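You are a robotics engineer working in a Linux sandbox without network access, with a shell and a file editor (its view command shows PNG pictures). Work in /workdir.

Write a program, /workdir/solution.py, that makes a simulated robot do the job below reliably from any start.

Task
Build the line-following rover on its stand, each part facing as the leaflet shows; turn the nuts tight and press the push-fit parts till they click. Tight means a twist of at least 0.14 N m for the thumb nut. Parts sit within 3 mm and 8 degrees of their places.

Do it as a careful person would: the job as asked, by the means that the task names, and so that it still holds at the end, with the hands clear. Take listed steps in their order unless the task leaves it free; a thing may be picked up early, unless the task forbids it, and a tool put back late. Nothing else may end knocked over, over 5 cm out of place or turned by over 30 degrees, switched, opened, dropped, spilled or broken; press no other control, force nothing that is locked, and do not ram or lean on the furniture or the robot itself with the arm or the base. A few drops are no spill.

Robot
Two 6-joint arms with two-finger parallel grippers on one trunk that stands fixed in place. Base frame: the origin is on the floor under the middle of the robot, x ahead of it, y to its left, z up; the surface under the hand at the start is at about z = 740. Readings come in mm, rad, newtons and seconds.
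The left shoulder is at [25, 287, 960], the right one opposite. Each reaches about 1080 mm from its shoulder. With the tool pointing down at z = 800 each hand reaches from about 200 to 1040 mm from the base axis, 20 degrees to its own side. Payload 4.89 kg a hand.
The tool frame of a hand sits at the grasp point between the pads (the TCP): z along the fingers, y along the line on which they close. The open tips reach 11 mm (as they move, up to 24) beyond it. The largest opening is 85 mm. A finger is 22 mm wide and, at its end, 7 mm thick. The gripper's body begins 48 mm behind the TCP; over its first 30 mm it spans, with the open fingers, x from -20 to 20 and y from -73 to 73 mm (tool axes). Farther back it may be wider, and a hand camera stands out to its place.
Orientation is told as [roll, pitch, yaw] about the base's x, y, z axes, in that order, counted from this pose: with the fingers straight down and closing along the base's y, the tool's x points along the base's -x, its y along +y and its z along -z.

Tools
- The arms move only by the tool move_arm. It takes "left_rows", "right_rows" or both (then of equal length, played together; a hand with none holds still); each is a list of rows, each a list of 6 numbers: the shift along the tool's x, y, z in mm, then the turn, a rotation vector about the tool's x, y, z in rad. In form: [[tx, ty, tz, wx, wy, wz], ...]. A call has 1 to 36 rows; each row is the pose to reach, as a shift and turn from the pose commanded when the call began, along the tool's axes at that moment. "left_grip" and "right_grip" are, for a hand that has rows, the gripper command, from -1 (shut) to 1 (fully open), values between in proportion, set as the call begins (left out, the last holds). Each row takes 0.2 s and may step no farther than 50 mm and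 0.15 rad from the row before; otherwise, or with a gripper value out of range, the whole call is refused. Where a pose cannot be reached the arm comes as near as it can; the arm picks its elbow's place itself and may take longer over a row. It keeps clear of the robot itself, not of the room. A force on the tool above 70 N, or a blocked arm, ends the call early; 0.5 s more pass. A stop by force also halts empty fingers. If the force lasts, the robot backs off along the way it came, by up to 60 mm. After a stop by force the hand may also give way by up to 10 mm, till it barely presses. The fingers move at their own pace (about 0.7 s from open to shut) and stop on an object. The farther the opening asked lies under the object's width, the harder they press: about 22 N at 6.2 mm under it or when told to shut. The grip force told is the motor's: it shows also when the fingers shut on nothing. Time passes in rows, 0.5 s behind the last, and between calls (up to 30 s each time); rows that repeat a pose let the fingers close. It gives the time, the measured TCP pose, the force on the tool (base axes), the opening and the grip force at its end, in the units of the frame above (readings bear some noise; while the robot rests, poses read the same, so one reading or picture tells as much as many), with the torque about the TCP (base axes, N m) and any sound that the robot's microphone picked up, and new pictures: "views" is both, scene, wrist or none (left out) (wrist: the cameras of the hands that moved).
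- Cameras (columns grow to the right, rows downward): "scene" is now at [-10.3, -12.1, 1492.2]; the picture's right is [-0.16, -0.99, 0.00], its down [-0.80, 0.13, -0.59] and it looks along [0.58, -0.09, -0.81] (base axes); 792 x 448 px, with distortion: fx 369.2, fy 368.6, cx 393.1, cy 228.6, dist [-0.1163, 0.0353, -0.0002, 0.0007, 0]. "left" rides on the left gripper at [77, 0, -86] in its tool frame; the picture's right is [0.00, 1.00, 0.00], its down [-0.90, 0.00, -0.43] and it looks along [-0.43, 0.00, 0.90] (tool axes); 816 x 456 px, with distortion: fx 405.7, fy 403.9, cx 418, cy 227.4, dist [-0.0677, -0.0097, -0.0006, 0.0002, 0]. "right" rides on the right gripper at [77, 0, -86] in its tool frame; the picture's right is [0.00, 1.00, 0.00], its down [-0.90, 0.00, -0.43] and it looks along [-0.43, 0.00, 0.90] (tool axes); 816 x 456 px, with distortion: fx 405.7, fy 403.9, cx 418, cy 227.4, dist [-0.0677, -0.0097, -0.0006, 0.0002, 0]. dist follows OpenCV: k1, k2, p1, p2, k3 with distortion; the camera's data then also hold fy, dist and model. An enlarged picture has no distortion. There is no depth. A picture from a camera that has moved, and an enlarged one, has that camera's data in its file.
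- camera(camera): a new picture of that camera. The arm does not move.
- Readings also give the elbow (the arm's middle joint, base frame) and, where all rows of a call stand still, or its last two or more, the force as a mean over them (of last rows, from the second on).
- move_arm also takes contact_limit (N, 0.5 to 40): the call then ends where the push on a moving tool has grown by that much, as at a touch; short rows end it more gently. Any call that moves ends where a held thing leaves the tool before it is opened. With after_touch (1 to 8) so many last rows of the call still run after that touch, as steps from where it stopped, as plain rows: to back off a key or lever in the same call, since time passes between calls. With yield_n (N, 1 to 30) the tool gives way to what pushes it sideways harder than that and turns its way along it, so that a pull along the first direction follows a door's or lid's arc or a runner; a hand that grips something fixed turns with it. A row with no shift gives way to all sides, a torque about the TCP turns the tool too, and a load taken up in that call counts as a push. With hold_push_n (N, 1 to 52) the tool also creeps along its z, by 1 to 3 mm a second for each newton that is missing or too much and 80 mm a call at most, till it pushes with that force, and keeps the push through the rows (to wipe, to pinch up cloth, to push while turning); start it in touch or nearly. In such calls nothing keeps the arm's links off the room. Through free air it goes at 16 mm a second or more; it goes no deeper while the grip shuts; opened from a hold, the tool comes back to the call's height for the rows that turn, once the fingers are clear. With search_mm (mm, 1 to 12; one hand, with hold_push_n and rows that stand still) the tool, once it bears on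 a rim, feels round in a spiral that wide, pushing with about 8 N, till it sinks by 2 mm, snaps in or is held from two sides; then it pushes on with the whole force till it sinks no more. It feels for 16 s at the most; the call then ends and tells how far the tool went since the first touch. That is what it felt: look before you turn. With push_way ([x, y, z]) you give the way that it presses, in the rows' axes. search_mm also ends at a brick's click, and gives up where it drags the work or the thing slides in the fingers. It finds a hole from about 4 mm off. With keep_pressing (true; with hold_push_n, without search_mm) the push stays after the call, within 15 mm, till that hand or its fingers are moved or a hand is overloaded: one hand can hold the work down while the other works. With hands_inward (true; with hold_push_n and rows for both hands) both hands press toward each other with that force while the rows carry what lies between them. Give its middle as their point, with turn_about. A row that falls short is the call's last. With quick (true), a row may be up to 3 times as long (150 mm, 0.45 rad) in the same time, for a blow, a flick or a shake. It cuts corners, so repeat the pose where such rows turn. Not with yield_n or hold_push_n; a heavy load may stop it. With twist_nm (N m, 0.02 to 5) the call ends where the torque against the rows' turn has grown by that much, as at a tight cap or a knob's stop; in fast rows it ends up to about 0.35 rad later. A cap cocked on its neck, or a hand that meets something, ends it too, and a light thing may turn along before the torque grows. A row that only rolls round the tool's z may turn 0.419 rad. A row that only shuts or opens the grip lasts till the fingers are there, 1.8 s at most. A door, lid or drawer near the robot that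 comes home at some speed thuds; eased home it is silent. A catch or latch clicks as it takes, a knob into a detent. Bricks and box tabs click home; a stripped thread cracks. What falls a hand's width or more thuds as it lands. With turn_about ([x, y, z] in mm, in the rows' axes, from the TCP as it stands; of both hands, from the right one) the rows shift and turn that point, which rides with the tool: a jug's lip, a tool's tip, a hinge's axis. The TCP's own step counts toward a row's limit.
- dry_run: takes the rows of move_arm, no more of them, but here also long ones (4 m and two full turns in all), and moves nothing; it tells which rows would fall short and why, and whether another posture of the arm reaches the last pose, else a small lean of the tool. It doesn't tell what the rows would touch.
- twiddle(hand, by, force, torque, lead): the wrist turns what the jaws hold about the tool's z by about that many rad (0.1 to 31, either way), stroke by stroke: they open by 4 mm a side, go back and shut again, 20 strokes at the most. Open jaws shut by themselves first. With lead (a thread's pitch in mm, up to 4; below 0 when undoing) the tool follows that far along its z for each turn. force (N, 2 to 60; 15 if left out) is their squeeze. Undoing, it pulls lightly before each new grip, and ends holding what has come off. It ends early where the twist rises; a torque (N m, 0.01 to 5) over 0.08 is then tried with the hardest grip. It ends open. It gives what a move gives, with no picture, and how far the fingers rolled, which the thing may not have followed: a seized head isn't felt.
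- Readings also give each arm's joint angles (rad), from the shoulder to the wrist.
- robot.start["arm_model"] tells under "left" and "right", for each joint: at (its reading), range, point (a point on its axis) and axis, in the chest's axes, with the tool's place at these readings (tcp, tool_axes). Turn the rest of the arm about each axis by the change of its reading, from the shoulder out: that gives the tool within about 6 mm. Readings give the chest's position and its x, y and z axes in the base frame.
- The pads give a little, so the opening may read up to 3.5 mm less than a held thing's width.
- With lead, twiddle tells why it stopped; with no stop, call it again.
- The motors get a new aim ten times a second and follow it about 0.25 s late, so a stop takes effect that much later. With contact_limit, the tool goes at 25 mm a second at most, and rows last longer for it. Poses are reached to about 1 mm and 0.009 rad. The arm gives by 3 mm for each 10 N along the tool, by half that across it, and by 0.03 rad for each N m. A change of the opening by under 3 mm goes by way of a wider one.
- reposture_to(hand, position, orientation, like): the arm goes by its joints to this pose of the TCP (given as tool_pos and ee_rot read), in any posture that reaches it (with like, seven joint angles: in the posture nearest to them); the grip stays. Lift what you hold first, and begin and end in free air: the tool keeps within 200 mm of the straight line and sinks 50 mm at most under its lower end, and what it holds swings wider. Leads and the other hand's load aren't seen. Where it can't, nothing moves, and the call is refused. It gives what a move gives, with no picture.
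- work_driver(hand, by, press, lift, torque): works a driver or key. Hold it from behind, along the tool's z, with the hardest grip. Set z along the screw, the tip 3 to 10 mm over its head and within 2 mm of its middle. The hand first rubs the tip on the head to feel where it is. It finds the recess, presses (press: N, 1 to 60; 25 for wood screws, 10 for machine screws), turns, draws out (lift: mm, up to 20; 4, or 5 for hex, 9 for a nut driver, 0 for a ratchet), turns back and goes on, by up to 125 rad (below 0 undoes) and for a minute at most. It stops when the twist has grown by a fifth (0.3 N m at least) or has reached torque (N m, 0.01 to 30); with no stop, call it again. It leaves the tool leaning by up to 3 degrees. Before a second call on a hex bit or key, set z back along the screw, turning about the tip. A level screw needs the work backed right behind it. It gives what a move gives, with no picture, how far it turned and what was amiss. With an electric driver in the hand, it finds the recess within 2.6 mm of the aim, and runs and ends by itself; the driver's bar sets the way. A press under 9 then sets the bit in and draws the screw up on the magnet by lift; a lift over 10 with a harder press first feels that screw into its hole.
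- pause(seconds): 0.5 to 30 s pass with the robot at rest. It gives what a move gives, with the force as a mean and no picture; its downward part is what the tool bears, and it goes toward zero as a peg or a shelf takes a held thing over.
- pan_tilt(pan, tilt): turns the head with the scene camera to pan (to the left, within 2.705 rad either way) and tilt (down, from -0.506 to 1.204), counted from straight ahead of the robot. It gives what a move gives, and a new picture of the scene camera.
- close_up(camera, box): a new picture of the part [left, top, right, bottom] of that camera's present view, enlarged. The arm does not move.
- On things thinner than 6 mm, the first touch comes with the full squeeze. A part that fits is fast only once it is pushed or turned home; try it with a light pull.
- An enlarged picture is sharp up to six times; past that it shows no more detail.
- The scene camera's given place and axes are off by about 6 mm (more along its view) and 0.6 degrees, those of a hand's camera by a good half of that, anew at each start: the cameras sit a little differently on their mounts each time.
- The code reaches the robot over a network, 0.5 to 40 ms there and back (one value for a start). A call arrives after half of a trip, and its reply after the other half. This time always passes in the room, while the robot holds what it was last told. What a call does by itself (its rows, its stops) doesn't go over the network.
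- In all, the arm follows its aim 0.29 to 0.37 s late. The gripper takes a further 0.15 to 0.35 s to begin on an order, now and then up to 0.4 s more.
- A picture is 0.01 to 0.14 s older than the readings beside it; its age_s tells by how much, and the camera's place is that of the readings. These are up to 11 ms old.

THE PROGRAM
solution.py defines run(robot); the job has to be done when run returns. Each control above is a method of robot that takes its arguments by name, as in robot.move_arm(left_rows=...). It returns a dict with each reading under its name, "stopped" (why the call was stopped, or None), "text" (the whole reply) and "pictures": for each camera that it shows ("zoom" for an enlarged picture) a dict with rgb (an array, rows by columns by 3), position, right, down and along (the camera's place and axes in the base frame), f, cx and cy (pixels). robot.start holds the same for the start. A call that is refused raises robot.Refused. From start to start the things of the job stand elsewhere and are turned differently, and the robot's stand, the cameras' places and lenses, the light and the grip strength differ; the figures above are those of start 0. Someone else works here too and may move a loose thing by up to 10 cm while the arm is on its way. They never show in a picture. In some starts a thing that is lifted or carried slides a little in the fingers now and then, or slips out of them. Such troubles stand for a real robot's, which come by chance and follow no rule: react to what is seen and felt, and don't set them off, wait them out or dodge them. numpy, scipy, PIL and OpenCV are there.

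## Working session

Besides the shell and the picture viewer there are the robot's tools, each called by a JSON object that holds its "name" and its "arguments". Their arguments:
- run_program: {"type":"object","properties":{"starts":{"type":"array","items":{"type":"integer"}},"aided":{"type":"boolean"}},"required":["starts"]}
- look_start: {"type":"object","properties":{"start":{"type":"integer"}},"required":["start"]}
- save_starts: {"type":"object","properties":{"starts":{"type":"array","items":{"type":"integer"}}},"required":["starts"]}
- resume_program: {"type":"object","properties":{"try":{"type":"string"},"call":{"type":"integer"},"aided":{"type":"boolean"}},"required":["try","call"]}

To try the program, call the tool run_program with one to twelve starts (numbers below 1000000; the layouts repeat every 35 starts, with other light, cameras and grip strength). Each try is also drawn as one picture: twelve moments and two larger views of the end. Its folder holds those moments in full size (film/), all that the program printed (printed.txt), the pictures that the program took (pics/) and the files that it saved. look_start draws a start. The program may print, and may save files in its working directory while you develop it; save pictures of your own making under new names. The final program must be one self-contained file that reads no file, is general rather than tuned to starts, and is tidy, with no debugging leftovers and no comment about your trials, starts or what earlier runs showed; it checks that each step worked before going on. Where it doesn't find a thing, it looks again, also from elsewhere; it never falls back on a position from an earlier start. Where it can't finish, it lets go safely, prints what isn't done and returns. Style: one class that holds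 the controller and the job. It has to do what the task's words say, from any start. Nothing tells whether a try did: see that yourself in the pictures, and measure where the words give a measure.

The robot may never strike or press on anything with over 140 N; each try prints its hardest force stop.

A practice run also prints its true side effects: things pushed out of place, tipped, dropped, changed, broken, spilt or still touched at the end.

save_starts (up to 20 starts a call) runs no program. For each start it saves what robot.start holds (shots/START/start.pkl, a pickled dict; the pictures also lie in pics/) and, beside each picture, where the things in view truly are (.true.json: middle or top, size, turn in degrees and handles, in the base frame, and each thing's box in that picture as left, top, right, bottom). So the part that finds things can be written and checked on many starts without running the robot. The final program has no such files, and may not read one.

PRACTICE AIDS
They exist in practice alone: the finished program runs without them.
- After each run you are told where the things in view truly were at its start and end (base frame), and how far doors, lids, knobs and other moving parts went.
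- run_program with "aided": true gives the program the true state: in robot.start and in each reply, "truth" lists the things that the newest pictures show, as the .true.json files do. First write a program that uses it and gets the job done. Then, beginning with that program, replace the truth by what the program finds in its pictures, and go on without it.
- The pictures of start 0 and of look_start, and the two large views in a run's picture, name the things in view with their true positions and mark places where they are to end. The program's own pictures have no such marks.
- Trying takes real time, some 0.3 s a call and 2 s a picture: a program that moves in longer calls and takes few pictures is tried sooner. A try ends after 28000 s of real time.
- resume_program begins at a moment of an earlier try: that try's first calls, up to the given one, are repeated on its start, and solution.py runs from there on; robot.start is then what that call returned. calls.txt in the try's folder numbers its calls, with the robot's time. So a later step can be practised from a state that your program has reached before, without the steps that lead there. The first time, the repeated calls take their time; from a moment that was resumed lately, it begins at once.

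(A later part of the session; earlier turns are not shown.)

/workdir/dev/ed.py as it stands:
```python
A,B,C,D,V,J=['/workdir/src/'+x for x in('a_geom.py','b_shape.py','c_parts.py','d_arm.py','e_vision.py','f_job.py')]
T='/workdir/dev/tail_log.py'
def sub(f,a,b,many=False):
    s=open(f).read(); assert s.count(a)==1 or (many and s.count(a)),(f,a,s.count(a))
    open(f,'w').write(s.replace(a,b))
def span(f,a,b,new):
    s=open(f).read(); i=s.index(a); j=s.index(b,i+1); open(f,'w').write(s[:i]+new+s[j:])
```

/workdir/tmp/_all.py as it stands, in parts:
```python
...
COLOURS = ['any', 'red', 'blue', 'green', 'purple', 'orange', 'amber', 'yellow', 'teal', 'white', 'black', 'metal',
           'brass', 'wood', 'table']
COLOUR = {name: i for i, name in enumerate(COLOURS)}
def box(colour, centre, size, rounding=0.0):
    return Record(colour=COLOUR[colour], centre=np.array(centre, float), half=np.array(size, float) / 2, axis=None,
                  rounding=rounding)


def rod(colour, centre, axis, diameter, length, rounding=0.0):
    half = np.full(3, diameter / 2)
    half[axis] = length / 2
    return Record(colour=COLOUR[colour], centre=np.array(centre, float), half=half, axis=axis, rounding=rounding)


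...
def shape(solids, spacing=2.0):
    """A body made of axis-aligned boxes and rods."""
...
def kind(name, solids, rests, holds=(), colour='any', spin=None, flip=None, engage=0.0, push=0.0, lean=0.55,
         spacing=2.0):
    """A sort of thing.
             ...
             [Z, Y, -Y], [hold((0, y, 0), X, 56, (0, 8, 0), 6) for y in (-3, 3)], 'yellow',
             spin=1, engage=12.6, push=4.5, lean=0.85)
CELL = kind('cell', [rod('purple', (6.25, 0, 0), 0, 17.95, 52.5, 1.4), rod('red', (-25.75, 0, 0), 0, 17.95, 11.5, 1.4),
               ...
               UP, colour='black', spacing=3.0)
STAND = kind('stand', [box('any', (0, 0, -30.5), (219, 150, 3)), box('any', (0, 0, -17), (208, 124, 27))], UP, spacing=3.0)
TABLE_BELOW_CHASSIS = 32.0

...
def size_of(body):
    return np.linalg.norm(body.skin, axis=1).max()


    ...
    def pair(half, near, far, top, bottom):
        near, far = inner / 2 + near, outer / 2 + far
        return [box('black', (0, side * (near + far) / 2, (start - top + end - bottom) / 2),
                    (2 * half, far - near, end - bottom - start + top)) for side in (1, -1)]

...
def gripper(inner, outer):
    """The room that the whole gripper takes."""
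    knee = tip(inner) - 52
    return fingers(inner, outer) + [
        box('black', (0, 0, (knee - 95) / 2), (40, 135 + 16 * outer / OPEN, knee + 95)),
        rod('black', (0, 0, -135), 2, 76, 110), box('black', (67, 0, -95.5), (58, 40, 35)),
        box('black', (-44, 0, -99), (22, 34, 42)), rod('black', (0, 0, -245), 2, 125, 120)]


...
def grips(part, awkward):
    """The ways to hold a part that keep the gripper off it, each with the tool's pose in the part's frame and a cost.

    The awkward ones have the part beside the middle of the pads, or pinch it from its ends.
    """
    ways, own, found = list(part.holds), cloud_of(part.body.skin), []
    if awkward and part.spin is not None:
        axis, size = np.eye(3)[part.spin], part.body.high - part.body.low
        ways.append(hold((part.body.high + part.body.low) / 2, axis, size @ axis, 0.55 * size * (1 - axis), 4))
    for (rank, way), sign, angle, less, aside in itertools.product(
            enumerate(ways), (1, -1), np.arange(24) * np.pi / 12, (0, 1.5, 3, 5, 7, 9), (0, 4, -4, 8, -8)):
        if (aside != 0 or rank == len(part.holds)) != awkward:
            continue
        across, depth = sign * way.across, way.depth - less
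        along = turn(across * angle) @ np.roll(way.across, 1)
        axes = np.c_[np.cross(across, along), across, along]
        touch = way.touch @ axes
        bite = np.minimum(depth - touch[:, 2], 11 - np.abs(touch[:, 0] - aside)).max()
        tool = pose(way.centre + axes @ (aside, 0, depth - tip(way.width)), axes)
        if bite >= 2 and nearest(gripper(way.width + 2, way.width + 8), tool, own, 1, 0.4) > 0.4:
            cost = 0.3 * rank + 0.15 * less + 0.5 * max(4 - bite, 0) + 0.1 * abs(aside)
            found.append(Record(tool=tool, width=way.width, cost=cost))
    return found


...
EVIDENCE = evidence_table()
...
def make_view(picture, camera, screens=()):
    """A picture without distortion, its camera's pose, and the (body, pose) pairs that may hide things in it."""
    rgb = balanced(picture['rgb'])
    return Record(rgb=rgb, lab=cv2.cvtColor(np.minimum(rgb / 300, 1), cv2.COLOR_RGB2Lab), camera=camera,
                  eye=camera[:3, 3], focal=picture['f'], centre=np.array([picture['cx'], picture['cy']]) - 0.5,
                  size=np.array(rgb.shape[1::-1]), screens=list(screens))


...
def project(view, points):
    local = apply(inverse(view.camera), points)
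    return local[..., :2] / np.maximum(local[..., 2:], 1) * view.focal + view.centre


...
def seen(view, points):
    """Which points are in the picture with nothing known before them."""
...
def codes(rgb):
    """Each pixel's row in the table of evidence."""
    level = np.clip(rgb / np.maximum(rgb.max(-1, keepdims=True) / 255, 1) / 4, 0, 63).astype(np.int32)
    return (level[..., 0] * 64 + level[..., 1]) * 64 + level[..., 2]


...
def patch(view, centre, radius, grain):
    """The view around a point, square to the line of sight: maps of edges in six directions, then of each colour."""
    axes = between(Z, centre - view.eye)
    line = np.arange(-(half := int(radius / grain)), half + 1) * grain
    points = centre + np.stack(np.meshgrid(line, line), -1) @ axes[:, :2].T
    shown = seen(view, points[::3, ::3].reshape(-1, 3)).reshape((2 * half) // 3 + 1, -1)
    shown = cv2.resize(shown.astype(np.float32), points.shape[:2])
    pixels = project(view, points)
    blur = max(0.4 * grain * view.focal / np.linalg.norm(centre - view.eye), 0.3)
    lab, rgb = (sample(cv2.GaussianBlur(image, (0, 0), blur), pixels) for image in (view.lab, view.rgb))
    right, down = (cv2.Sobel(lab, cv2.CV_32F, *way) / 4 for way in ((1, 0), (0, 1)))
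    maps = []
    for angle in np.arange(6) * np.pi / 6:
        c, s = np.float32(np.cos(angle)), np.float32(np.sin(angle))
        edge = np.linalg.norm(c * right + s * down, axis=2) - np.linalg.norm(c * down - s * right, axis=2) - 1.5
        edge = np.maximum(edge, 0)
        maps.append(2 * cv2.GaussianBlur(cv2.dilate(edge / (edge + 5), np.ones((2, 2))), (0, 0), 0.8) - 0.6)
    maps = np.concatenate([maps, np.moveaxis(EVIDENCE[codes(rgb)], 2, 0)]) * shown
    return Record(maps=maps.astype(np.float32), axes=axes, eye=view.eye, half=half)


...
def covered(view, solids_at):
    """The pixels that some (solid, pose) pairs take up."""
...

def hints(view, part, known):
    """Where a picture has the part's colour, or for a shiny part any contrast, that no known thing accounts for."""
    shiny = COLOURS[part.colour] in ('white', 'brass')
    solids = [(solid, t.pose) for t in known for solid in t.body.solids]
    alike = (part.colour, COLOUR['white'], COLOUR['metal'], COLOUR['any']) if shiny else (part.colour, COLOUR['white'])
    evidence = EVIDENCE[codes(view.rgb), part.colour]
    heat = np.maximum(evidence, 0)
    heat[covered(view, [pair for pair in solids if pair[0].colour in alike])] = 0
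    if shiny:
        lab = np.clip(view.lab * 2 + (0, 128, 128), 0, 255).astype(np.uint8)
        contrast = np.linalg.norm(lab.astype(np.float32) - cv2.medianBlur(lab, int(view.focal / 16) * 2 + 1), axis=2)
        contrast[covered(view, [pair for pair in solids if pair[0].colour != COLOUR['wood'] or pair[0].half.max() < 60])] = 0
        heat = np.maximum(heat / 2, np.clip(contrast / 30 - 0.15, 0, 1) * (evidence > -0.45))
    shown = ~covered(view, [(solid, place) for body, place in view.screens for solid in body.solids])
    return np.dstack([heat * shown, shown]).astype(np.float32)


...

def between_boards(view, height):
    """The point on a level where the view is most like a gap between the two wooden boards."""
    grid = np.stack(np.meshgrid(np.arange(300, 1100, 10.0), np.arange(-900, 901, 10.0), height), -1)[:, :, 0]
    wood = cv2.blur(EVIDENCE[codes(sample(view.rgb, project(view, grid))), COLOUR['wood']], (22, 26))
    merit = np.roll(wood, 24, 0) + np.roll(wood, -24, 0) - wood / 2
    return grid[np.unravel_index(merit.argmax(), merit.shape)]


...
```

```bash
cd /workdir && cat tmp/tk.out; python - <<'E'
exec(open('/workdir/dev/ed.py').read())
# parts
sub(C,"""STAND = kind('stand', [box('any', (0, 0, -30.5), (219, 150, 3)), box('any', (0, 0, -17), (208, 124, 27))], UP, spacing=3.0)
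""","""STAND = kind('stand', [box('any', (0, 0, -30.5), (219, 150, 3)), box('any', (93, 0, -14.5), (23, 60, 29))]
             + [box('any', (x, side * y, -14.5), (23, 23, 29)) for x, y in ((-93, 38), (-17, 51)) for side in (1, -1)],
             UP, spacing=3.0)
""")
sub(C,"spin=1, engage=12.6, push=4.5, lean=0.85)","spin=1, engage=12.6, push=4.5)")
# arm
sub(D,"""        rod('black', (0, 0, -135), 2, 76, 110), box('black', (67, 0, -95.5), (58, 40, 35)),
        box('black', (-44, 0, -99), (22, 34, 42)), rod('black', (0, 0, -245), 2, 125, 120)]""",
"""        rod('black', (0, 0, -135), 2, 81, 115), box('black', (67, 0, -95.5), (63, 45, 40)),
        box('black', (-44, 0, -99), (27, 39, 47)), rod('black', (0, 0, -245), 2, 130, 125)]""")
sub(D,"if bite >= 2 and nearest","if bite >= (2 if awkward else 3) and nearest")
# vision
sub(V,"size=np.array(rgb.shape[1::-1]), screens=list(screens))","size=np.array(rgb.shape[1::-1]), screens=list(screens), earlier=None)")
sub(V,"shown = seen(view, points[::3, ::3].reshape(-1, 3)).reshape((2 * half) // 3 + 1, -1)",
      "shown = seen(view, points[::3, ::3].reshape(-1, 3) - axes[:, 2] * radius / 2).reshape((2 * half) // 3 + 1, -1)")
span(V,"def hints(","def between_boards",'''def novelty(view):
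    """From 0 to 1, how unlike each pixel is to all those near it in the earlier picture from the same place."""
    earlier, near = view.earlier.astype(np.float32), np.ones((9, 9))
    excess = np.maximum(view.lab - cv2.dilate(earlier, near), cv2.erode(earlier, near) - view.lab)
    return np.clip(np.linalg.norm(np.maximum(excess, 0), axis=2) / 8 - 0.4, 0, 1)


def hints(view, part, known):
    """Where a picture has the part's colour, or for a shiny part news or contrast, that no known thing accounts for."""
    def pixels_of(test):
        return covered(view, [(solid, t.pose) for t in known for solid in t.body.solids if test(solid)])

    evidence = EVIDENCE[codes(view.rgb), part.colour]
    heat = np.maximum(evidence, 0)
    if part not in SHINY:
        heat[pixels_of(lambda solid: solid.colour in (part.colour, COLOUR['white']))] = 0
    elif view.earlier is not None:
        heat = novelty(view) * (evidence > -0.6) * ~pixels_of(lambda solid: solid.colour == part.colour)
    else:
        heat[pixels_of(lambda solid: COLOURS[solid.colour] in (COLOURS[part.colour], 'white', 'metal', 'any'))] = 0
        lab = np.clip(view.lab * 2 + (0, 128, 128), 0, 255).astype(np.uint8)
        contrast = np.linalg.norm(lab.astype(np.float32) - cv2.medianBlur(lab, int(view.focal / 16) * 2 + 1), axis=2)
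        contrast[pixels_of(lambda solid: solid.colour != COLOUR['wood'] or solid.half.max() < 60)] = 0
        heat = np.maximum(heat / 2, np.clip(contrast / 30 - 0.15, 0, 1) * (evidence > -0.45))
    shown = ~covered(view, [(solid, place) for body, place in view.screens for solid in body.solids])
    return np.dstack([heat * shown, shown]).astype(np.float32)


def spots(part, views, known, levels, most):
    """The places on some levels, each a grid of points 6 mm apart, where the views agree best that the part may be."""
    images, found = [hints(view, part, known) for view in views], []
    for level in levels:
        grid = cv2.resize(level, None, fx=2.4, fy=2.4)
        total = sum(cv2.remap(image, project(view, grid).astype(np.float32), None, cv2.INTER_LINEAR)
                    for view, image in zip(views, images))
        heat = cv2.GaussianBlur(total[..., 0] / (total[..., 1] + 0.3), (0, 0), max(size_of(part.body) / 12, 1.6))
        long = 2 * int(size_of(part.body) / 2.5) + 15
        heat -= np.maximum(*[cv2.morphologyEx(heat, cv2.MORPH_OPEN, np.ones(size)) for size in ((1, long), (long, 1))])
        peaks = (heat == cv2.dilate(heat, np.ones((9, 9)))) & (heat > 0.04)
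        found += zip(heat[peaks], grid[peaks])
    kept = []
    for _, place in sorted(found, key=lambda pair: -pair[0]):
        if all(np.hypot(*(place - other)[:2]) > 0.7 * size_of(part.body) for other in kept):
            kept.append(place)
    return kept[:most]


''')
E
grep -n "part in (\|part not in" src/*.py; cat dev/sv.py | head -50
```

```text
022_start4 55 wheel lean 0.78 share 0.4 amt 426 sd [0.79 0.41 0.17]
022_start4 186 mast lean 0.78 share 0.57 amt 960 sd [0.1  0.06 0.07]
026_start12 51 wheel lean 0.01 share 0.59 amt 561 sd [0.17 0.32 0.25]
026_start16 68 wheel lean 0.0 share 0.69 amt 617 sd [0.15 0.27 0.21]
026_start18 61 wheel lean 0.0 share 0.62 amt 413 sd [0.18 0.3  0.22]
026_start18 279 mast lean 1.05 share 0.63 amt 1522 sd [0.07 0.07 0.13]
026_start6 77 wheel lean 0.0 share 0.58 amt 621 sd [0.14 0.29 0.23]
red motor 13 [0.46 0.48 0.5  0.5 ]
blue motor 14 [0.45 0.49 0.51 0.55]
wheel 28 [0.4  0.45 0.48 0.49]
cell 27 [0.52 0.54 0.55 0.56]
line sensor 28 [0.36 0.36 0.37 0.39]
spacer 55 [0.49 0.5  0.51 0.51]
deck 14 [0.45 0.47 0.48 0.52]
thumb nut 53 [0.47 0.54 0.54 0.55]
controller 14 [0.64 0.74 0.75 0.79]
sonar 13 [0.56 0.6  0.63 0.73]
mast 12 [0.54 0.54 0.55 0.55]
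src/e_vision.py:353:    if part not in SHINY:
src/f_job.py:367:            heights = self.table + np.array([12] + [32] * (part in (SONAR, WHEEL, SPACER)) + [72] * (part is MAST))
src/f_job.py:383:        for part in (CONTROLLER, RED_MOTOR, BLUE_MOTOR, SONAR, WHEEL, CELL, MAST, SENSOR, NUT, SPACER):
"""offline survey check against truth"""
exec(open('/workdir/dev/off.py').read()); exec(open('/workdir/dev/truth.py').read())
RUNS={0:'016_start0',2:'016_start2',**{n:f'019_start{n}' for n in range(3,11)},**{n:f'020_start{n}' for n in [1]+list(range(11,20))}}
def rundir(n): return '/workdir/runs/'+RUNS[n]
def slog(n): return pickle.load(open(rundir(n)+'/log.pkl','rb'))
def compare(n,things):
    T=[t for t in truth(n).values()]; out=[]
    for name,P in things:
        if name in('chassis','stand','board','leaflet','deck rest'): continue
        key={'red motor':'motor','blue motor':'motor','deck':'deck','thumb nut':'nut','sonar':'sonar'}.get(name,name)
        c=[t for t in T if key in t['name']]
        b=KINDS[name].body; mid=apply(P,(b.low+b.high)/2)
        if c:
            t=min(c,key=lambda t:np.linalg.norm(mid-t['centre'])); d=np.linalg.norm(mid-t['centre'])
            if d>6: out.append(f"{name}@{mid.round()} d={d:.0f}")
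    return out
def builder(n):
    """a builder with chassis and furniture found, and the sweep's views"""
    L=slog(n); s=RoverBuilder(Record(start={})); s.mounts=L['mounts']; s.table=L['table']; th=things_from(L)
    s.bases={'chassis':th[0]}; s.furniture=[t for t in th[1:] if t.kind in (LEAFLET,STAND,*BOARDS.values())]
    s.old=[t for t in th[1:] if all(t is not f for f in s.furniture)]
    return s,[view_from(e,L['mounts']) for e in L['log'][:30] if e['radius']==400]
```

```bash
cd /workdir && wc -l src/*.py && cat src/a_geom.py src/b_shape.py src/c_parts.py
```

```text
    64 src/a_geom.py
   149 src/b_shape.py
   175 src/c_parts.py
   154 src/d_arm.py
   437 src/e_vision.py
   935 src/f_job.py
  1914 total
"""Builds the line-following rover on its stand, step by step as the leaflet shows.

Lengths are in mm and angles in rad; a pose is a 4x4 matrix. The parts are found by
fitting their shapes to pictures, and seated by feel.
"""
import itertools
from types import SimpleNamespace as Record

import cv2
import numpy as np
from numpy.linalg import inv as inverse
from scipy.spatial import cKDTree
from scipy.spatial.transform import Rotation

X, Y, Z = np.eye(3)


# ---------------------------------------------------------------- poses

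def unit(v):
    v = np.asarray(v, float)
    return v / np.maximum(np.linalg.norm(v, axis=-1, keepdims=True), 1e-12)


def turn(vector):
    return Rotation.from_rotvec(vector).as_matrix()


def turn_vector(matrix):
    return Rotation.from_matrix(matrix).as_rotvec()


def pose(place=(0, 0, 0), axes=np.eye(3)):
    matrix = np.eye(4)
    matrix[:3, :3], matrix[:3, 3] = axes, place
    return matrix


def apply(matrix, points):
    return np.asarray(points, float) @ matrix[:3, :3].T + matrix[:3, 3]


def shifted(matrix, shift):
    return pose(matrix[:3, 3] + shift, matrix[:3, :3])


def between(a, b):
    """The smallest turn that takes direction a to direction b."""
    a, b = unit(a), unit(b)
    axis = np.cross(a, b)
    if np.linalg.norm(axis) < 1e-6 and a @ b < 0:
        return turn(np.pi * unit(np.cross(a, X if abs(a[0]) < 0.9 else Y)))
    return turn(unit(axis) * np.arctan2(np.linalg.norm(axis), a @ b))


def gap(a, b):
    """Distance and angle between two poses."""
    return np.linalg.norm(a[:3, 3] - b[:3, 3]), np.linalg.norm(turn_vector(a[:3, :3].T @ b[:3, :3]))


def downward(yaw=0.0, lean=0.0):
    """Tool axes with the fingers down; a positive lean turns the hand camera toward the vertical."""
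    return turn(Z * yaw) @ turn(Y * lean) @ np.diag([-1.0, 1.0, -1.0])


# ---------------------------------------------------------------- shapes

COLOURS = ['any', 'red', 'blue', 'green', 'purple', 'orange', 'amber', 'yellow', 'teal', 'white', 'black', 'metal',
           'brass', 'wood', 'table']
COLOUR = {name: i for i, name in enumerate(COLOURS)}


def box(colour, centre, size, rounding=0.0):
    return Record(colour=COLOUR[colour], centre=np.array(centre, float), half=np.array(size, float) / 2, axis=None,
                  rounding=rounding)


def rod(colour, centre, axis, diameter, length, rounding=0.0):
    half = np.full(3, diameter / 2)
    half[axis] = length / 2
    return Record(colour=COLOUR[colour], centre=np.array(centre, float), half=half, axis=axis, rounding=rounding)


def frame(colour, centre, size, wall):
    """The four walls of a socket."""
    (x, y, z), (a, b, h) = centre, size
    return ([box(colour, (x, y + s * (b - wall) / 2, z), (a, wall, h)) for s in (1, -1)]
            + [box(colour, (x + s * (a - wall) / 2, y, z), (wall, b, h)) for s in (1, -1)])


def edges_of(solid, spacing):
    """Rows of (point, tangent, the two faces' normals, rounding) along a solid's edges; a rod's side has no faces."""
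    rows, axes, r = [], np.eye(3), solid.rounding
    flat = int(np.argmin(solid.half)) if solid.half.min() < 0.2 else None

    def along(k):
        n = max(2, int(2 * solid.half[k] / spacing + 0.5))
        return ((np.arange(n) + 0.5) / n * 2 - 1) * (solid.half[k] - r)

    if solid.axis is None:
        for k, a, b in itertools.product(range(3), (1, -1), (1, -1)):
            i, j = (k + 1) % 3, (k + 2) % 3
            if k == flat or (i == flat and a < 0) or (j == flat and b < 0):
                continue
            n1, n2 = a * axes[i], b * axes[j]
            core = solid.centre + n1 * (solid.half[i] - r) + n2 * (solid.half[j] - r)
            rows += [np.r_[core + t * axes[k], axes[k], n1, n2, r] for t in along(k)]
        return rows
    k, i, j = solid.axis, (solid.axis + 1) % 3, (solid.axis + 2) % 3
    n = max(12, 4 * int(np.pi * solid.half[i] / spacing / 2 + 0.5))
    for end, angle in itertools.product((1,) if flat == k else (1, -1), (np.arange(n) + 0.5) * 2 * np.pi / n):
        out = np.cos(angle) * axes[i] + np.sin(angle) * axes[j]
        core = solid.centre + end * axes[k] * (solid.half[k] - r) + out * (solid.half[i] - r)
        rows.append(np.r_[core, np.cross(axes[k], out), end * axes[k], out, r])
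    if flat != k:
        rows += [np.r_[solid.centre + t * axes[k], s * axes[k], np.zeros(6), solid.half[i]]
                 for s in (1, -1) for t in along(k)]
    return rows


def shape(solids, spacing=2.0):
    """A body made of axis-aligned boxes and rods."""
    edges = [edges_of(solid, spacing) for solid in solids]
    centre, half = np.array([s.centre for s in solids]), np.array([s.half for s in solids])
    low, high = (centre - half).min(0), (centre + half).max(0)
    return Record(solids=solids, spacing=spacing, skin=skin(solids, 1.5 * spacing), centre=centre, half=half, colour=np.array([s.colour for s in solids]),
                  edges=np.concatenate(edges), owner=np.repeat(np.arange(len(solids)), [len(e) for e in edges]),
                  low=low, high=high, corners=np.array(list(itertools.product(*zip(low, high)))))


def cast(body, origin, rays):
    """For each solid of the body and each ray, how far along the ray it is met (inf if not)."""
    rays = np.where(np.abs(rays) < 1e-9, 1e-9, rays).T
    origin = np.reshape(np.transpose(origin), (3, -1))
    slope = 1 / rays
    depth = np.empty((len(body.solids), rays.shape[1]))
    for n, solid in enumerate(body.solids):
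        start = origin - solid.centre[:, None]
        if solid.axis is None:
            middle, reach = -start * slope, solid.half[:, None] * np.abs(slope)
            near, far = (middle - reach).max(0), (middle + reach).min(0)
        else:
            k, i, j = solid.axis, (solid.axis + 1) % 3, (solid.axis + 2) % 3
            a, b = rays[i] ** 2 + rays[j] ** 2, start[i] * rays[i] + start[j] * rays[j]
            square = b * b - a * (start[i] ** 2 + start[j] ** 2 - solid.half[i] ** 2)
            root = np.sign(square) * np.sqrt(np.abs(square))
            middle, reach = -start[k] * slope[k], solid.half[k] * np.abs(slope[k])
            near, far = np.maximum((-b - root) / a, middle - reach), np.minimum((root - b) / a, middle + reach)
        depth[n] = np.where((near <= far) & (far > 0), near, np.inf)
    return depth


def outline(body, eye):
    """The edge points of a body that show from the eye, with outward directions and the colours on either side."""
    core, tangent, n1, n2, r = np.split(body.edges, [3, 6, 9, 12], axis=1)
    sight = unit(core - eye)
    facing1, facing2 = (n1 * sight).sum(1), (n2 * sight).sum(1)
    side = ~n1.any(1)
    crease = (facing1 < 0) & (facing2 < 0)
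    out = unit(np.cross(tangent, sight))
    out *= np.where(((n1 + n2) * out).sum(1) < 0, -1, 1)[:, None]
    thin = body.half[body.owner].min(1) < 0.2
    out = np.where((thin & crease)[:, None], out * np.sign((np.where(
        body.half[body.owner].argmin(1)[:, None] == np.abs(n1).argmax(1)[:, None], n2, n1) * out).sum(1))[:, None], out)
    points = core + r * np.where(crease[:, None], (n1 + n2) * np.sqrt(0.5), out)
    crease &= ~thin
    index = np.nonzero(side | (facing1 < 0) | (facing2 < 0))[0]
    offset = points[index] + 0.3 * out[index] * ~crease[index, None] - eye
    depth = cast(body, eye, unit(offset))
    depth[body.owner[index], np.arange(len(index))] = np.inf
    nearest, far = depth.min(0), np.linalg.norm(offset, axis=1)
    inner = body.colour[body.owner[index]]
    outer = np.where(crease[index], inner, np.where(np.isinf(nearest), 0, body.colour[depth.argmin(0)]))
    keep = (nearest > far - 0.6) & ((inner != outer) | (crease[index] & (nearest > far + 0.3)))
    index = index[keep]
    return Record(index=index, points=points[index], out=out[index], inner=inner[keep], outer=outer[keep],
                  crease=crease[index])


def skin(solids, spacing):
    """Points all over the surfaces of some solids."""
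    points = []
    for solid in solids:
        lines = [np.linspace(-1, 1, int(2 * h / spacing) + 2) for h in solid.half]
        faces = [np.stack(np.meshgrid(*[[-1, 1] if i == k else line for i, line in enumerate(lines)]), -1).reshape(-1, 3)
                 for k in range(3)]
        grid = np.concatenate(faces)
        if solid.axis is not None:
            across = np.arange(3) != solid.axis
            grid[:, across] = unit(grid[:, across]) * np.abs(grid[:, across]).max(1, keepdims=True)
        points.append(solid.centre + grid * solid.half)
    return np.concatenate(points)


def distance(solids, points):
    """How far each point lies outside the solids; inside it is negative."""
    nearest = np.full(len(points), np.inf)
    for solid in solids:
        offset = np.abs(points - solid.centre).T
        beyond = offset - solid.half[:, None]
        if solid.axis is not None:
            i, j = (solid.axis + 1) % 3, (solid.axis + 2) % 3
            beyond = np.stack([beyond[solid.axis], np.hypot(offset[i], offset[j]) - solid.half[i]])
        nearest = np.minimum(nearest, np.sqrt((np.maximum(beyond, 0) ** 2).sum(0)) + np.minimum(beyond.max(0), 0))
    return nearest


def moved(solids, place):
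    """The same solids at a pose whose axes are square to theirs."""
    swap = np.abs(np.round(place[:3, :3]))
    return [Record(colour=s.colour, centre=apply(place, s.centre), half=swap @ s.half, rounding=s.rounding,
                   axis=None if s.axis is None else int(swap[:, s.axis].argmax())) for s in solids]



# ---------------------------------------------------------------- the kit
# Every part is described as it sits on the finished rover: x to the back, y to the left, z up.

UP, ALL_WAYS = [Z], [Z, -Z, X, -X, Y, -Y]
HALF_TURN = {name: pose(axes=turn(np.pi * axis)) for name, axis in zip('xyz', (X, Y, Z))}


def hold(centre, across, width, face, depth, aside=np.zeros(3)):
    """A way to grip: its middle, the line of closing, the width and the size of the face that the pads may touch.

    The fingers point at a spot `aside` from the middle, and at best their tips go `depth` past it.
    """
    lines = [np.linspace(-size / 2, size / 2, 11 if size else 1) for size in face]
    return Record(centre=centre + aside, across=across, width=width, depth=depth,
                  touch=np.array(list(itertools.product(*lines))) - aside)


def kind(name, solids, rests, holds=(), colour='any', spin=None, flip=None, engage=0.0, push=0.0, lean=0.55,
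         spacing=2.0):
    """A sort of thing.

    It may rest with any of `rests` pointing up, looks the same when turned about axis `spin` or by half a turn
    about axis `flip`, first meets its seat `engage` short of home, and goes home with a force of `push` while the
    gripper leans by `lean` at most.
    """
    return Record(name=name, body=shape(solids, spacing), rests=[unit(up) for up in rests], holds=holds,
                  colour=COLOUR[colour], spin=spin, flips=[pose()] + ([HALF_TURN[flip]] if flip else []),
                  engage=engage, push=push, lean=lean)


def motor(colour, side):
    solids = [box(colour, (-6, 0, 0), (43.6, 21.6, 22.1), 1), box('metal', (21.8, 0, 0), (12, 21.4, 22.2), 1.3),
              box('white', (-6.1, 0, 11.1), (36.1, 13, 0.1)), rod('brass', (11.9, side * 13.5, 0), 1, 8.8, 5.4),
              rod('metal', (11.9, side * 19.8, 0), 1, 4.95, 18, 0.5)]
    holds = [hold((x, 0, 0), Y, 21.6, (22, 0, 19), 2) for x in (-7.5, -15)]
    holds += [hold((-7.5, 0, 0), Z, 22, (22, 18, 0), 2), hold((0, 0, 0), X, 55.6, (0, 18, 19), 2)]
    return kind(colour + ' motor', solids, [Z, -Z, X, -X, side * Y, (0.4, -side * 0.9, 0)], holds, colour,
                engage=5, push=22)


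RED_MOTOR, BLUE_MOTOR = motor('red', 1), motor('blue', -1)
WHEEL = kind('wheel', [rod('black', (0, 0, 0), 1, 56.2, 18, 3.2), rod('yellow', (0, 9, 0), 1, 44.1, 0.1),
                       rod('yellow', (0, -9, 0), 1, 44.1, 0.1), rod('yellow', (0, 8, 0), 1, 14, 6),
                       rod('black', (0, 11, 0), 1, 5.6, 0.1)],
             [Z, Y, -Y], [hold((0, y, 0), X, 56, (0, 8, 0), 6) for y in (-3, 3)], 'yellow',
             spin=1, engage=12.6, push=4.5)
CELL = kind('cell', [rod('purple', (6.25, 0, 0), 0, 17.95, 52.5, 1.4), rod('red', (-25.75, 0, 0), 0, 17.95, 11.5, 1.4),
                     rod('metal', (32.5, 0, 0), 0, 13.8, 0.1), rod('metal', (-31.8, 0, 0), 0, 6, 0.6)],
            [Z, X, -X], [hold((x, 0, 0), Y, 18, (30, 0, 0), 4.5) for x in (0, 12, -12)], 'purple',
            spin=0, engage=14, push=27)
SENSOR = kind('line sensor', [box('green', (0, 0, 0), (22, 16, 20.6), 2.1), rod('white', (0, 0, 10.7), 2, 5.85, 0.8)],
              ALL_WAYS, [hold((0, 0, 0), Y, 16, (18, 0, 17), 1), hold((0, 0, 0), X, 22, (0, 12, 17), 1),
                         hold((0, 0, 0.4), Z, 21, (4, 4, 0), 4)],
              'green', flip='z', engage=6, push=22)
SPACER = kind('spacer', [rod('white', (0, 0, 0), 2, 12, 29.7), rod('any', (0, 0, 14.85), 2, 5.65, 0.1),
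                         rod('any', (0, 0, -14.85), 2, 5.65, 0.1)],
              [Z, X], [hold((0, 0, 5), Y, 12, (0, 0, 18), 4), hold((0, 0, -2), Y, 12, (0, 0, 24), 2)], 'white',
              spin=2, flip='x', engage=45, spacing=1.5)
DECK = kind('deck', [box('orange', (0, 0, -2), (99.8, 115.7, 4))]
            + frame('black', (20, 0, 2.95), (46.8, 56.7, 5.9), 2.5) + frame('black', (-36, 0, 5.9), (14.5, 24.7, 11.8), 2.4)
            + [rod('any', (x, side * y, 0), 2, 5.8, 0.1) for x, y in ((-38, 44), (38, 49)) for side in (1, -1)],
            UP, [hold((20, 0, 3), Y, 57, (40, 0, 6), 2), hold((-36, 0, 6), Y, 25, (14, 0, 12), 4),
                 hold((20, 0, 3), X, 47, (0, 40, 6), 2), hold((-36, 0, 6), X, 15, (0, 24, 12), 4)], 'orange',
            engage=15, spacing=3.0)
NUT = kind('thumb nut', [rod('brass', (0, 0, 1.8), 2, 19.1, 9), rod('brass', (0, 0, -4.5), 2, 10.7, 3.6),
                         rod('any', (0, 0, 6.3), 2, 5.7, 0.1), rod('any', (0, 0, -6.3), 2, 5.7, 0.1)],
           [Z, -Z, X, (0.65, 0, 0.76)],
           [hold((0, 0, 1.8), Y, 21, (0, 0, 9), 0.5), hold((0, 0, 1.8), Y, 21, (0, 0, 9), 6, -9 * Z)],
           'brass', spin=2, engage=11, lean=0.05, spacing=1.5)
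CONTROLLER = kind('controller', [box('teal', (0, 0, 0), (39.9, 49.7, 19.4), 2.2), box('white', (7, 0, 9.7), (13, 34, 0.1)),
                                 rod('green', (-11, 0, 10.2), 2, 7.7, 1)],
                  ALL_WAYS, [hold((0, 0, 0), Y, 50, (36, 0, 15), 1), hold((0, 0, 0), X, 40, (0, 46, 15), 1),
                             hold((0, 0, 0), Z, 19, (36, 46, 0), 1)], 'teal', engage=6, push=22)
SONAR = kind('sonar', [box('blue', (0, 0, 0), (12, 44, 25.2), 2), box('black', (0, 0, -18.7), (7.5, 17.8, 12.3), 0.6)]
             + [rod('metal', (-9.75, y, -0.15), 0, 16, 7.5, 0.5) for y in (12, -12)]
             + [rod('black', (-13.5, y, -0.15), 0, 12.2, 0.1) for y in (12, -12)],
             ALL_WAYS, [hold((0, 0, 0), Y, 44, (10, 0, 22), 3), hold((-3.75, 0, 0), X, 19.5, (0, 22, 8), 4)],
             'blue', engage=12, push=22, lean=0.85)
MAST = kind('mast', [rod('metal', (0, 0, -33.5), 2, 8, 13, 0.6), rod('black', (0, 0, -3.7), 2, 13.6, 46.6, 0.8),
                     rod('amber', (0, 0, 27.2), 2, 21.8, 15.2, 0.7), rod('amber', (0, 0, 34.5), 2, 17.9, 11.5, 2.8)],
            [Z, (1, 0, -0.11)], [hold((0, 0, 27), Y, 22, (0, 0, 14), 6), hold((0, 0, 3), Y, 14, (0, 0, 24), 4)],
            'amber', spin=2, engage=12.5, push=22, lean=1.1)

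STUDS = [(-53, 44), (-53, -44), (23, 49), (23, -49)]
CHASSIS = kind('chassis', [box('metal', (0, 0, -1.5), (199.6, 115.4, 3)), rod('black', (80.1, 0, 6.3), 2, 15.6, 12.6),
                           rod('any', (80.1, 0, 12.6), 2, 8.6, 0.1), box('black', (-7, 0, 1), (72.5, 59.6, 2))]
               + [box('black', (x, 0, 7.85), (2.7, 59.6, 15.7)) for x in (-41.9, 27.9)]
               + [rod('metal', (x, y, 22.4), 2, 4.8, 44.8, 0.5) for x, y in STUDS]
               + [solid for side, colour in ((1, 'red'), (-1, 'blue')) for solid in
                  frame('black', (67.1, side * 43, 2.45), (62.8, 28.7, 4.9), 2.7)
                  + frame('black', (-83.1, side * 26, 2.95), (28.8, 22.8, 5.9), 2.7)
                  + [box(colour, (67.1, side * 43, 0.1), (53.8, 19.8, 0.1)), box('red', (-30.8, side * 17, 2.1), (12.3, 12.3, 0.1))]
                  + [box('black', (x, side * y, 5.6), (9.4, 2.65, 11.2)) for x in (-31, 17) for y in (6.1, 27.9)]],
               UP, colour='black', spacing=3.0)
STAND = kind('stand', [box('any', (0, 0, -30.5), (219, 150, 3)), box('any', (93, 0, -14.5), (23, 60, 29))]
             + [box('any', (x, side * y, -14.5), (23, 23, 29)) for x, y in ((-93, 38), (-17, 51)) for side in (1, -1)],
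             UP, spacing=3.0)
TABLE_BELOW_CHASSIS = 32.0


def board(side, fixtures):
    cradle = [box('wood', (55, -side * 89 + y, 4), (50, 3, 8)) for y in (13, -13)]
    return kind('board', [box('wood', (0, 0, -4), (220, 260, 8))] + cradle + fixtures, UP, colour='wood', spacing=3.0)


BOARDS = {1: board(1, [rod('wood', (63, y, 5), 2, 4.5, 10) for y in (-26, 16, 58, 100)]
                   + [box('wood', (-52, y, 2), (40, 3, 4)) for y in (-25, -6, 30, 49)]),
          -1: board(-1, [rod('wood', (-7, -51, 6), 2, 19, 12), rod('any', (-7, -51, 12), 2, 9, 0.1),
                         box('wood', (-75, -51, 4), (15, 25, 8))])}
DECK_REST = kind('deck rest', [box('wood', (0, y, 0), (89.5, 9.6, 11.6)) for y in (30, -30)]
                 + [box('wood', (0, 0, -3.6), (11.6, 50.4, 4.4))], UP, colour='wood', flip='z', spacing=3.0)
LEAFLET = kind('leaflet', [box('white', (0, 0, 0), (3, 426, 303))], [(-0.5, 0, 0.866)], colour='white', spacing=8.0)


def seat(part, place, axes=np.eye(3), way=-Z, on='chassis'):
    """Where a part belongs on the chassis or on the deck, and the way it goes in."""
    return Record(kind=part, pose=pose(place, axes), way=way, on=on)


STEPS = ([seat(RED_MOTOR, (67.1, 43, 11.2)), seat(BLUE_MOTOR, (67.1, -43, 11.2)),
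          seat(WHEEL, (79, 70.2, 11.2), turn(np.pi * Z), -Y), seat(WHEEL, (79, -70.2, 11.2), way=Y)]
         + [seat(CELL, (-7, y, 11)) for y in (17, -17)] + [seat(SENSOR, (-83.1, y, 10.1)) for y in (26, -26)]
         + [seat(SPACER, (x, y, 15)) for x, y in STUDS] + [seat(DECK, (-15, 0, 34))]
         + [seat(NUT, (x, y, 40.3)) for x, y in STUDS]
         + [seat(CONTROLLER, (20, 0, 9.5), on='deck'), seat(SONAR, (-36, 0, 24.9), on='deck'), seat(MAST, (80.1, 0, 40))])


def due(part):
    """How many clicks or tight twists it takes to make a part fast."""
    return int(part.push > 0 or part is NUT)


def look_alikes(part, place, step=np.pi / 12):
    """All the poses in which the part is the same as at this one."""
    if part.spin is None:
        return [place @ flip for flip in part.flips]
    axis = np.eye(3)[part.spin]
    level = np.cross(Z, place[:3, part.spin]) @ place[:3, :3]
    if np.linalg.norm(level) > 0.05:
        place = place @ pose(axes=between(part.holds[0].across, level * np.sign(level @ part.holds[0].across + 1e-9)))
    return [place @ pose(axes=turn(axis * angle)) @ flip
            for flip in part.flips for angle in np.arange(0, 2 * np.pi - 1e-6, step)]


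def difference(part, a, b):
    """Distance and angle between two poses of a part, its symmetry aside."""
    if part.spin is None:
        return min((gap(a @ flip, b) for flip in part.flips), key=lambda g: g[1])
    along = max((a @ flip)[:3, part.spin] @ b[:3, part.spin] for flip in part.flips)
    return gap(a, b)[0], np.arccos(np.clip(along, -1, 1))


def nearest_alike(part, place, like):
    """The look-alike of a pose that is turned least from another."""
    place = max((place @ flip for flip in part.flips), key=lambda p: -gap(p, like)[1] if part.spin is None
                else p[:3, part.spin] @ like[:3, part.spin])
    if part.spin is None:
        return place
    return pose(place[:3, 3], between(like[:3, part.spin], place[:3, part.spin]) @ like[:3, :3])


def lowest(body, axes):
    """How far the body reaches below its origin when turned so."""
    return -(body.skin @ axes[2]).min()


def thing(part, place, share=1.0):
    """A thing of some kind at a pose in the room, and the share of evidence that there is for it."""
    return Record(kind=part, body=part.body, pose=place, share=share)


def size_of(body):
    return np.linalg.norm(body.skin, axis=1).max()
```

```bash
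cd /workdir && cat src/d_arm.py
```

```text
# ---------------------------------------------------------------- the arms

SIDE = {'left': 1, 'right': -1}
OPEN = 85.0
HAND_CAMERA = pose((77, 0, -86), np.array([[0, 1, 0], [-0.9026, 0, -0.4305], [-0.4305, 0, 0.9026]]).T)
WRIST_RANGE = 2.95
JOINT_RADIUS = 90.0


def tip(width):
    """How far the finger tips reach past the grasp point at an opening."""
    return np.sqrt(57.13 ** 2 - (37.57 - (OPEN - width) / 2) ** 2) - 32.74


def fingers(inner, outer=None):
    """The room that the fingers take at an opening, or while they move between two."""
    outer = inner if outer is None else outer
    end, start = tip(inner), tip(outer)

    def pair(half, near, far, top, bottom):
        near, far = inner / 2 + near, outer / 2 + far
        return [box('black', (0, side * (near + far) / 2, (start - top + end - bottom) / 2),
                    (2 * half, far - near, end - bottom - start + top)) for side in (1, -1)]

    return pair(11, 0, 7.5, 38, 0) + pair(7, 7, 14, 42, 6) + pair(19.5, 0, 33, 55, 39)


def gripper(inner, outer):
    """The room that the whole gripper takes."""
    knee = tip(inner) - 52
    return fingers(inner, outer) + [
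        box('black', (0, 0, (knee - 95) / 2), (40, 135 + 16 * outer / OPEN, knee + 95)),
        rod('black', (0, 0, -135), 2, 81, 115), box('black', (67, 0, -95.5), (63, 45, 40)),
        box('black', (-44, 0, -99), (27, 39, 47)), rod('black', (0, 0, -245), 2, 130, 125)]


def posture(hand, tool):
    """How the arm stands for a tool pose: the last joint's angle, the reach to spare, and points along the wrist."""
    mirror = np.array([1, -SIDE[hand], 1])
    across, closing, along, place = tool[:3].T * mirror
    shoulder = np.array([60, -420, 960])
    wrist = place - 242 * along - shoulder
    pan = np.arctan2(wrist[1], wrist[0]) - np.arcsin(134 / max(np.hypot(wrist[0], wrist[1]), 135))
    ahead, aside = np.array([[np.cos(pan), np.sin(pan), 0], [-np.sin(pan), np.cos(pan), 0]])
    link = unit((along @ ahead) * Z - along[2] * ahead)
    forearm_end = wrist - 100 * link - 134 * aside
    reach = np.linalg.norm(forearm_end)
    spare = min(817 - reach, reach - 200, 400 * (0.85 - abs(along @ aside)), 400 * (0.9 - link[2]),
                wrist[0] - 190, 720 - wrist[1])
    joints = forearm_end + np.outer((0, 67, 134), aside)
    return Record(roll=np.arctan2(link @ closing, -link @ across), spare=spare, joints=(joints + shoulder) * mirror)


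def reachable(hand, tool, spare=12):
    stance = posture(hand, tool)
    return stance.spare > spare and abs(stance.roll) < WRIST_RANGE and tool[1, 3] * SIDE[hand] > -280


def path(hand, start, end, stride=40.0):
    """Poses along the straight line between two, turning the way that the last joint allows."""
    swing = turn_vector(between(start[:3, 2], end[:3, 2]))
    first, last = posture(hand, start).roll, posture(hand, end).roll

    def at(share):
        tool = pose(start[:3, 3] + share * (end[:3, 3] - start[:3, 3]), turn(share * swing) @ start[:3, :3])
        return tool @ pose(axes=turn(Z * (first + share * (last - first) - posture(hand, tool).roll)))

    count = int(max(gap(start, end)[0] / stride, abs(last - first) / 0.13, np.linalg.norm(swing) / 0.13)) + 1
    while True:
        poses = [at(share) for share in np.arange(1, count) / count] + [end]
        if count > 100 or all(gap(a, b)[1] < 0.135 for a, b in zip([start] + poses, poses)):
            return poses
        count += 1 + count // 5


def cloud_of(points):
    return cKDTree(points, leafsize=32, balanced_tree=False, compact_nodes=False)


def nearest(solids, place, cloud, most, least=-np.inf):
    """How near a cloud of points comes to some solids at a pose: up to `most`, and only roughly if under `least`."""
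    for solid in solids:
        if most < least:
            break
        close = cloud.query_ball_point(apply(place, solid.centre), np.linalg.norm(solid.half) + max(most, 0))
        if close:
            most = min(most, distance([solid], (cloud.data[close] - place[:3, 3]) @ place[:3, :3]).min())
    return most


def clearance(hand, tool, opening, cloud, floor, load=None, most=25, least=-np.inf):
    """How near the arm, with its fingers between two openings and with its load, comes to a cloud or the floor."""
    solids, joints = gripper(*opening), posture(hand, tool).joints
    bottom = tool[2, 3] + min(s.centre @ tool[2, :3] - s.half @ np.abs(tool[2, :3]) for s in solids)
    most = min(most, bottom - floor, joints[:, 2].min() - JOINT_RADIUS - floor)
    if load:
        place = tool @ load.pose
        most = min(most, apply(place, load.body.corners)[:, 2].min() - floor)
        most = nearest(load.body.solids, place, cloud, most, least)
    most = nearest(solids, tool, cloud, most, least)
    return min(most, cloud.query(joints, distance_upper_bound=JOINT_RADIUS + max(most, 0))[0].min() - JOINT_RADIUS)


def grips(part, awkward):
    """The ways to hold a part that keep the gripper off it, each with the tool's pose in the part's frame and a cost.

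    The awkward ones have the part beside the middle of the pads, or pinch it from its ends.
    """
    ways, own, found = list(part.holds), cloud_of(part.body.skin), []
    if awkward and part.spin is not None:
        axis, size = np.eye(3)[part.spin], part.body.high - part.body.low
        ways.append(hold((part.body.high + part.body.low) / 2, axis, size @ axis, 0.55 * size * (1 - axis), 4))
    for (rank, way), sign, angle, less, aside in itertools.product(
            enumerate(ways), (1, -1), np.arange(24) * np.pi / 12, (0, 1.5, 3, 5, 7, 9), (0, 4, -4, 8, -8)):
        if (aside != 0 or rank == len(part.holds)) != awkward:
            continue
        across, depth = sign * way.across, way.depth - less
        along = turn(across * angle) @ np.roll(way.across, 1)
        axes = np.c_[np.cross(across, along), across, along]
        touch = way.touch @ axes
        bite = np.minimum(depth - touch[:, 2], 11 - np.abs(touch[:, 0] - aside)).max()
        tool = pose(way.centre + axes @ (aside, 0, depth - tip(way.width)), axes)
        if bite >= (2 if awkward else 3) and nearest(gripper(way.width + 2, way.width + 8), tool, own, 1, 0.4) > 0.4:
            cost = 0.3 * rank + 0.15 * less + 0.5 * max(4 - bite, 0) + 0.1 * abs(aside)
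            found.append(Record(tool=tool, width=way.width, cost=cost))
    return found


def lean_of(tool):
    """How far the fingers point away from straight down."""
    return np.arccos(np.clip(-tool[..., 2, 2], -1, 1))


def slope_of(tool):
    """How far the line of closing is from level."""
    return np.abs(tool[..., 2, 1])


def cheapest(options, extra, patience=8):
    """The least total and its option among (cost, option) pairs.

    `extra` is slow, so it is asked only if need be, and only `patience` more times once an option works.
    """
    least, best = np.inf, None
    for cost, option in sorted(options, key=lambda pair: pair[0]):
        patience -= best is not None
        if cost >= least or patience < 0:
            break
        total = cost + extra(option)
        if total < least:
            least, best = total, option
    return least, best
```

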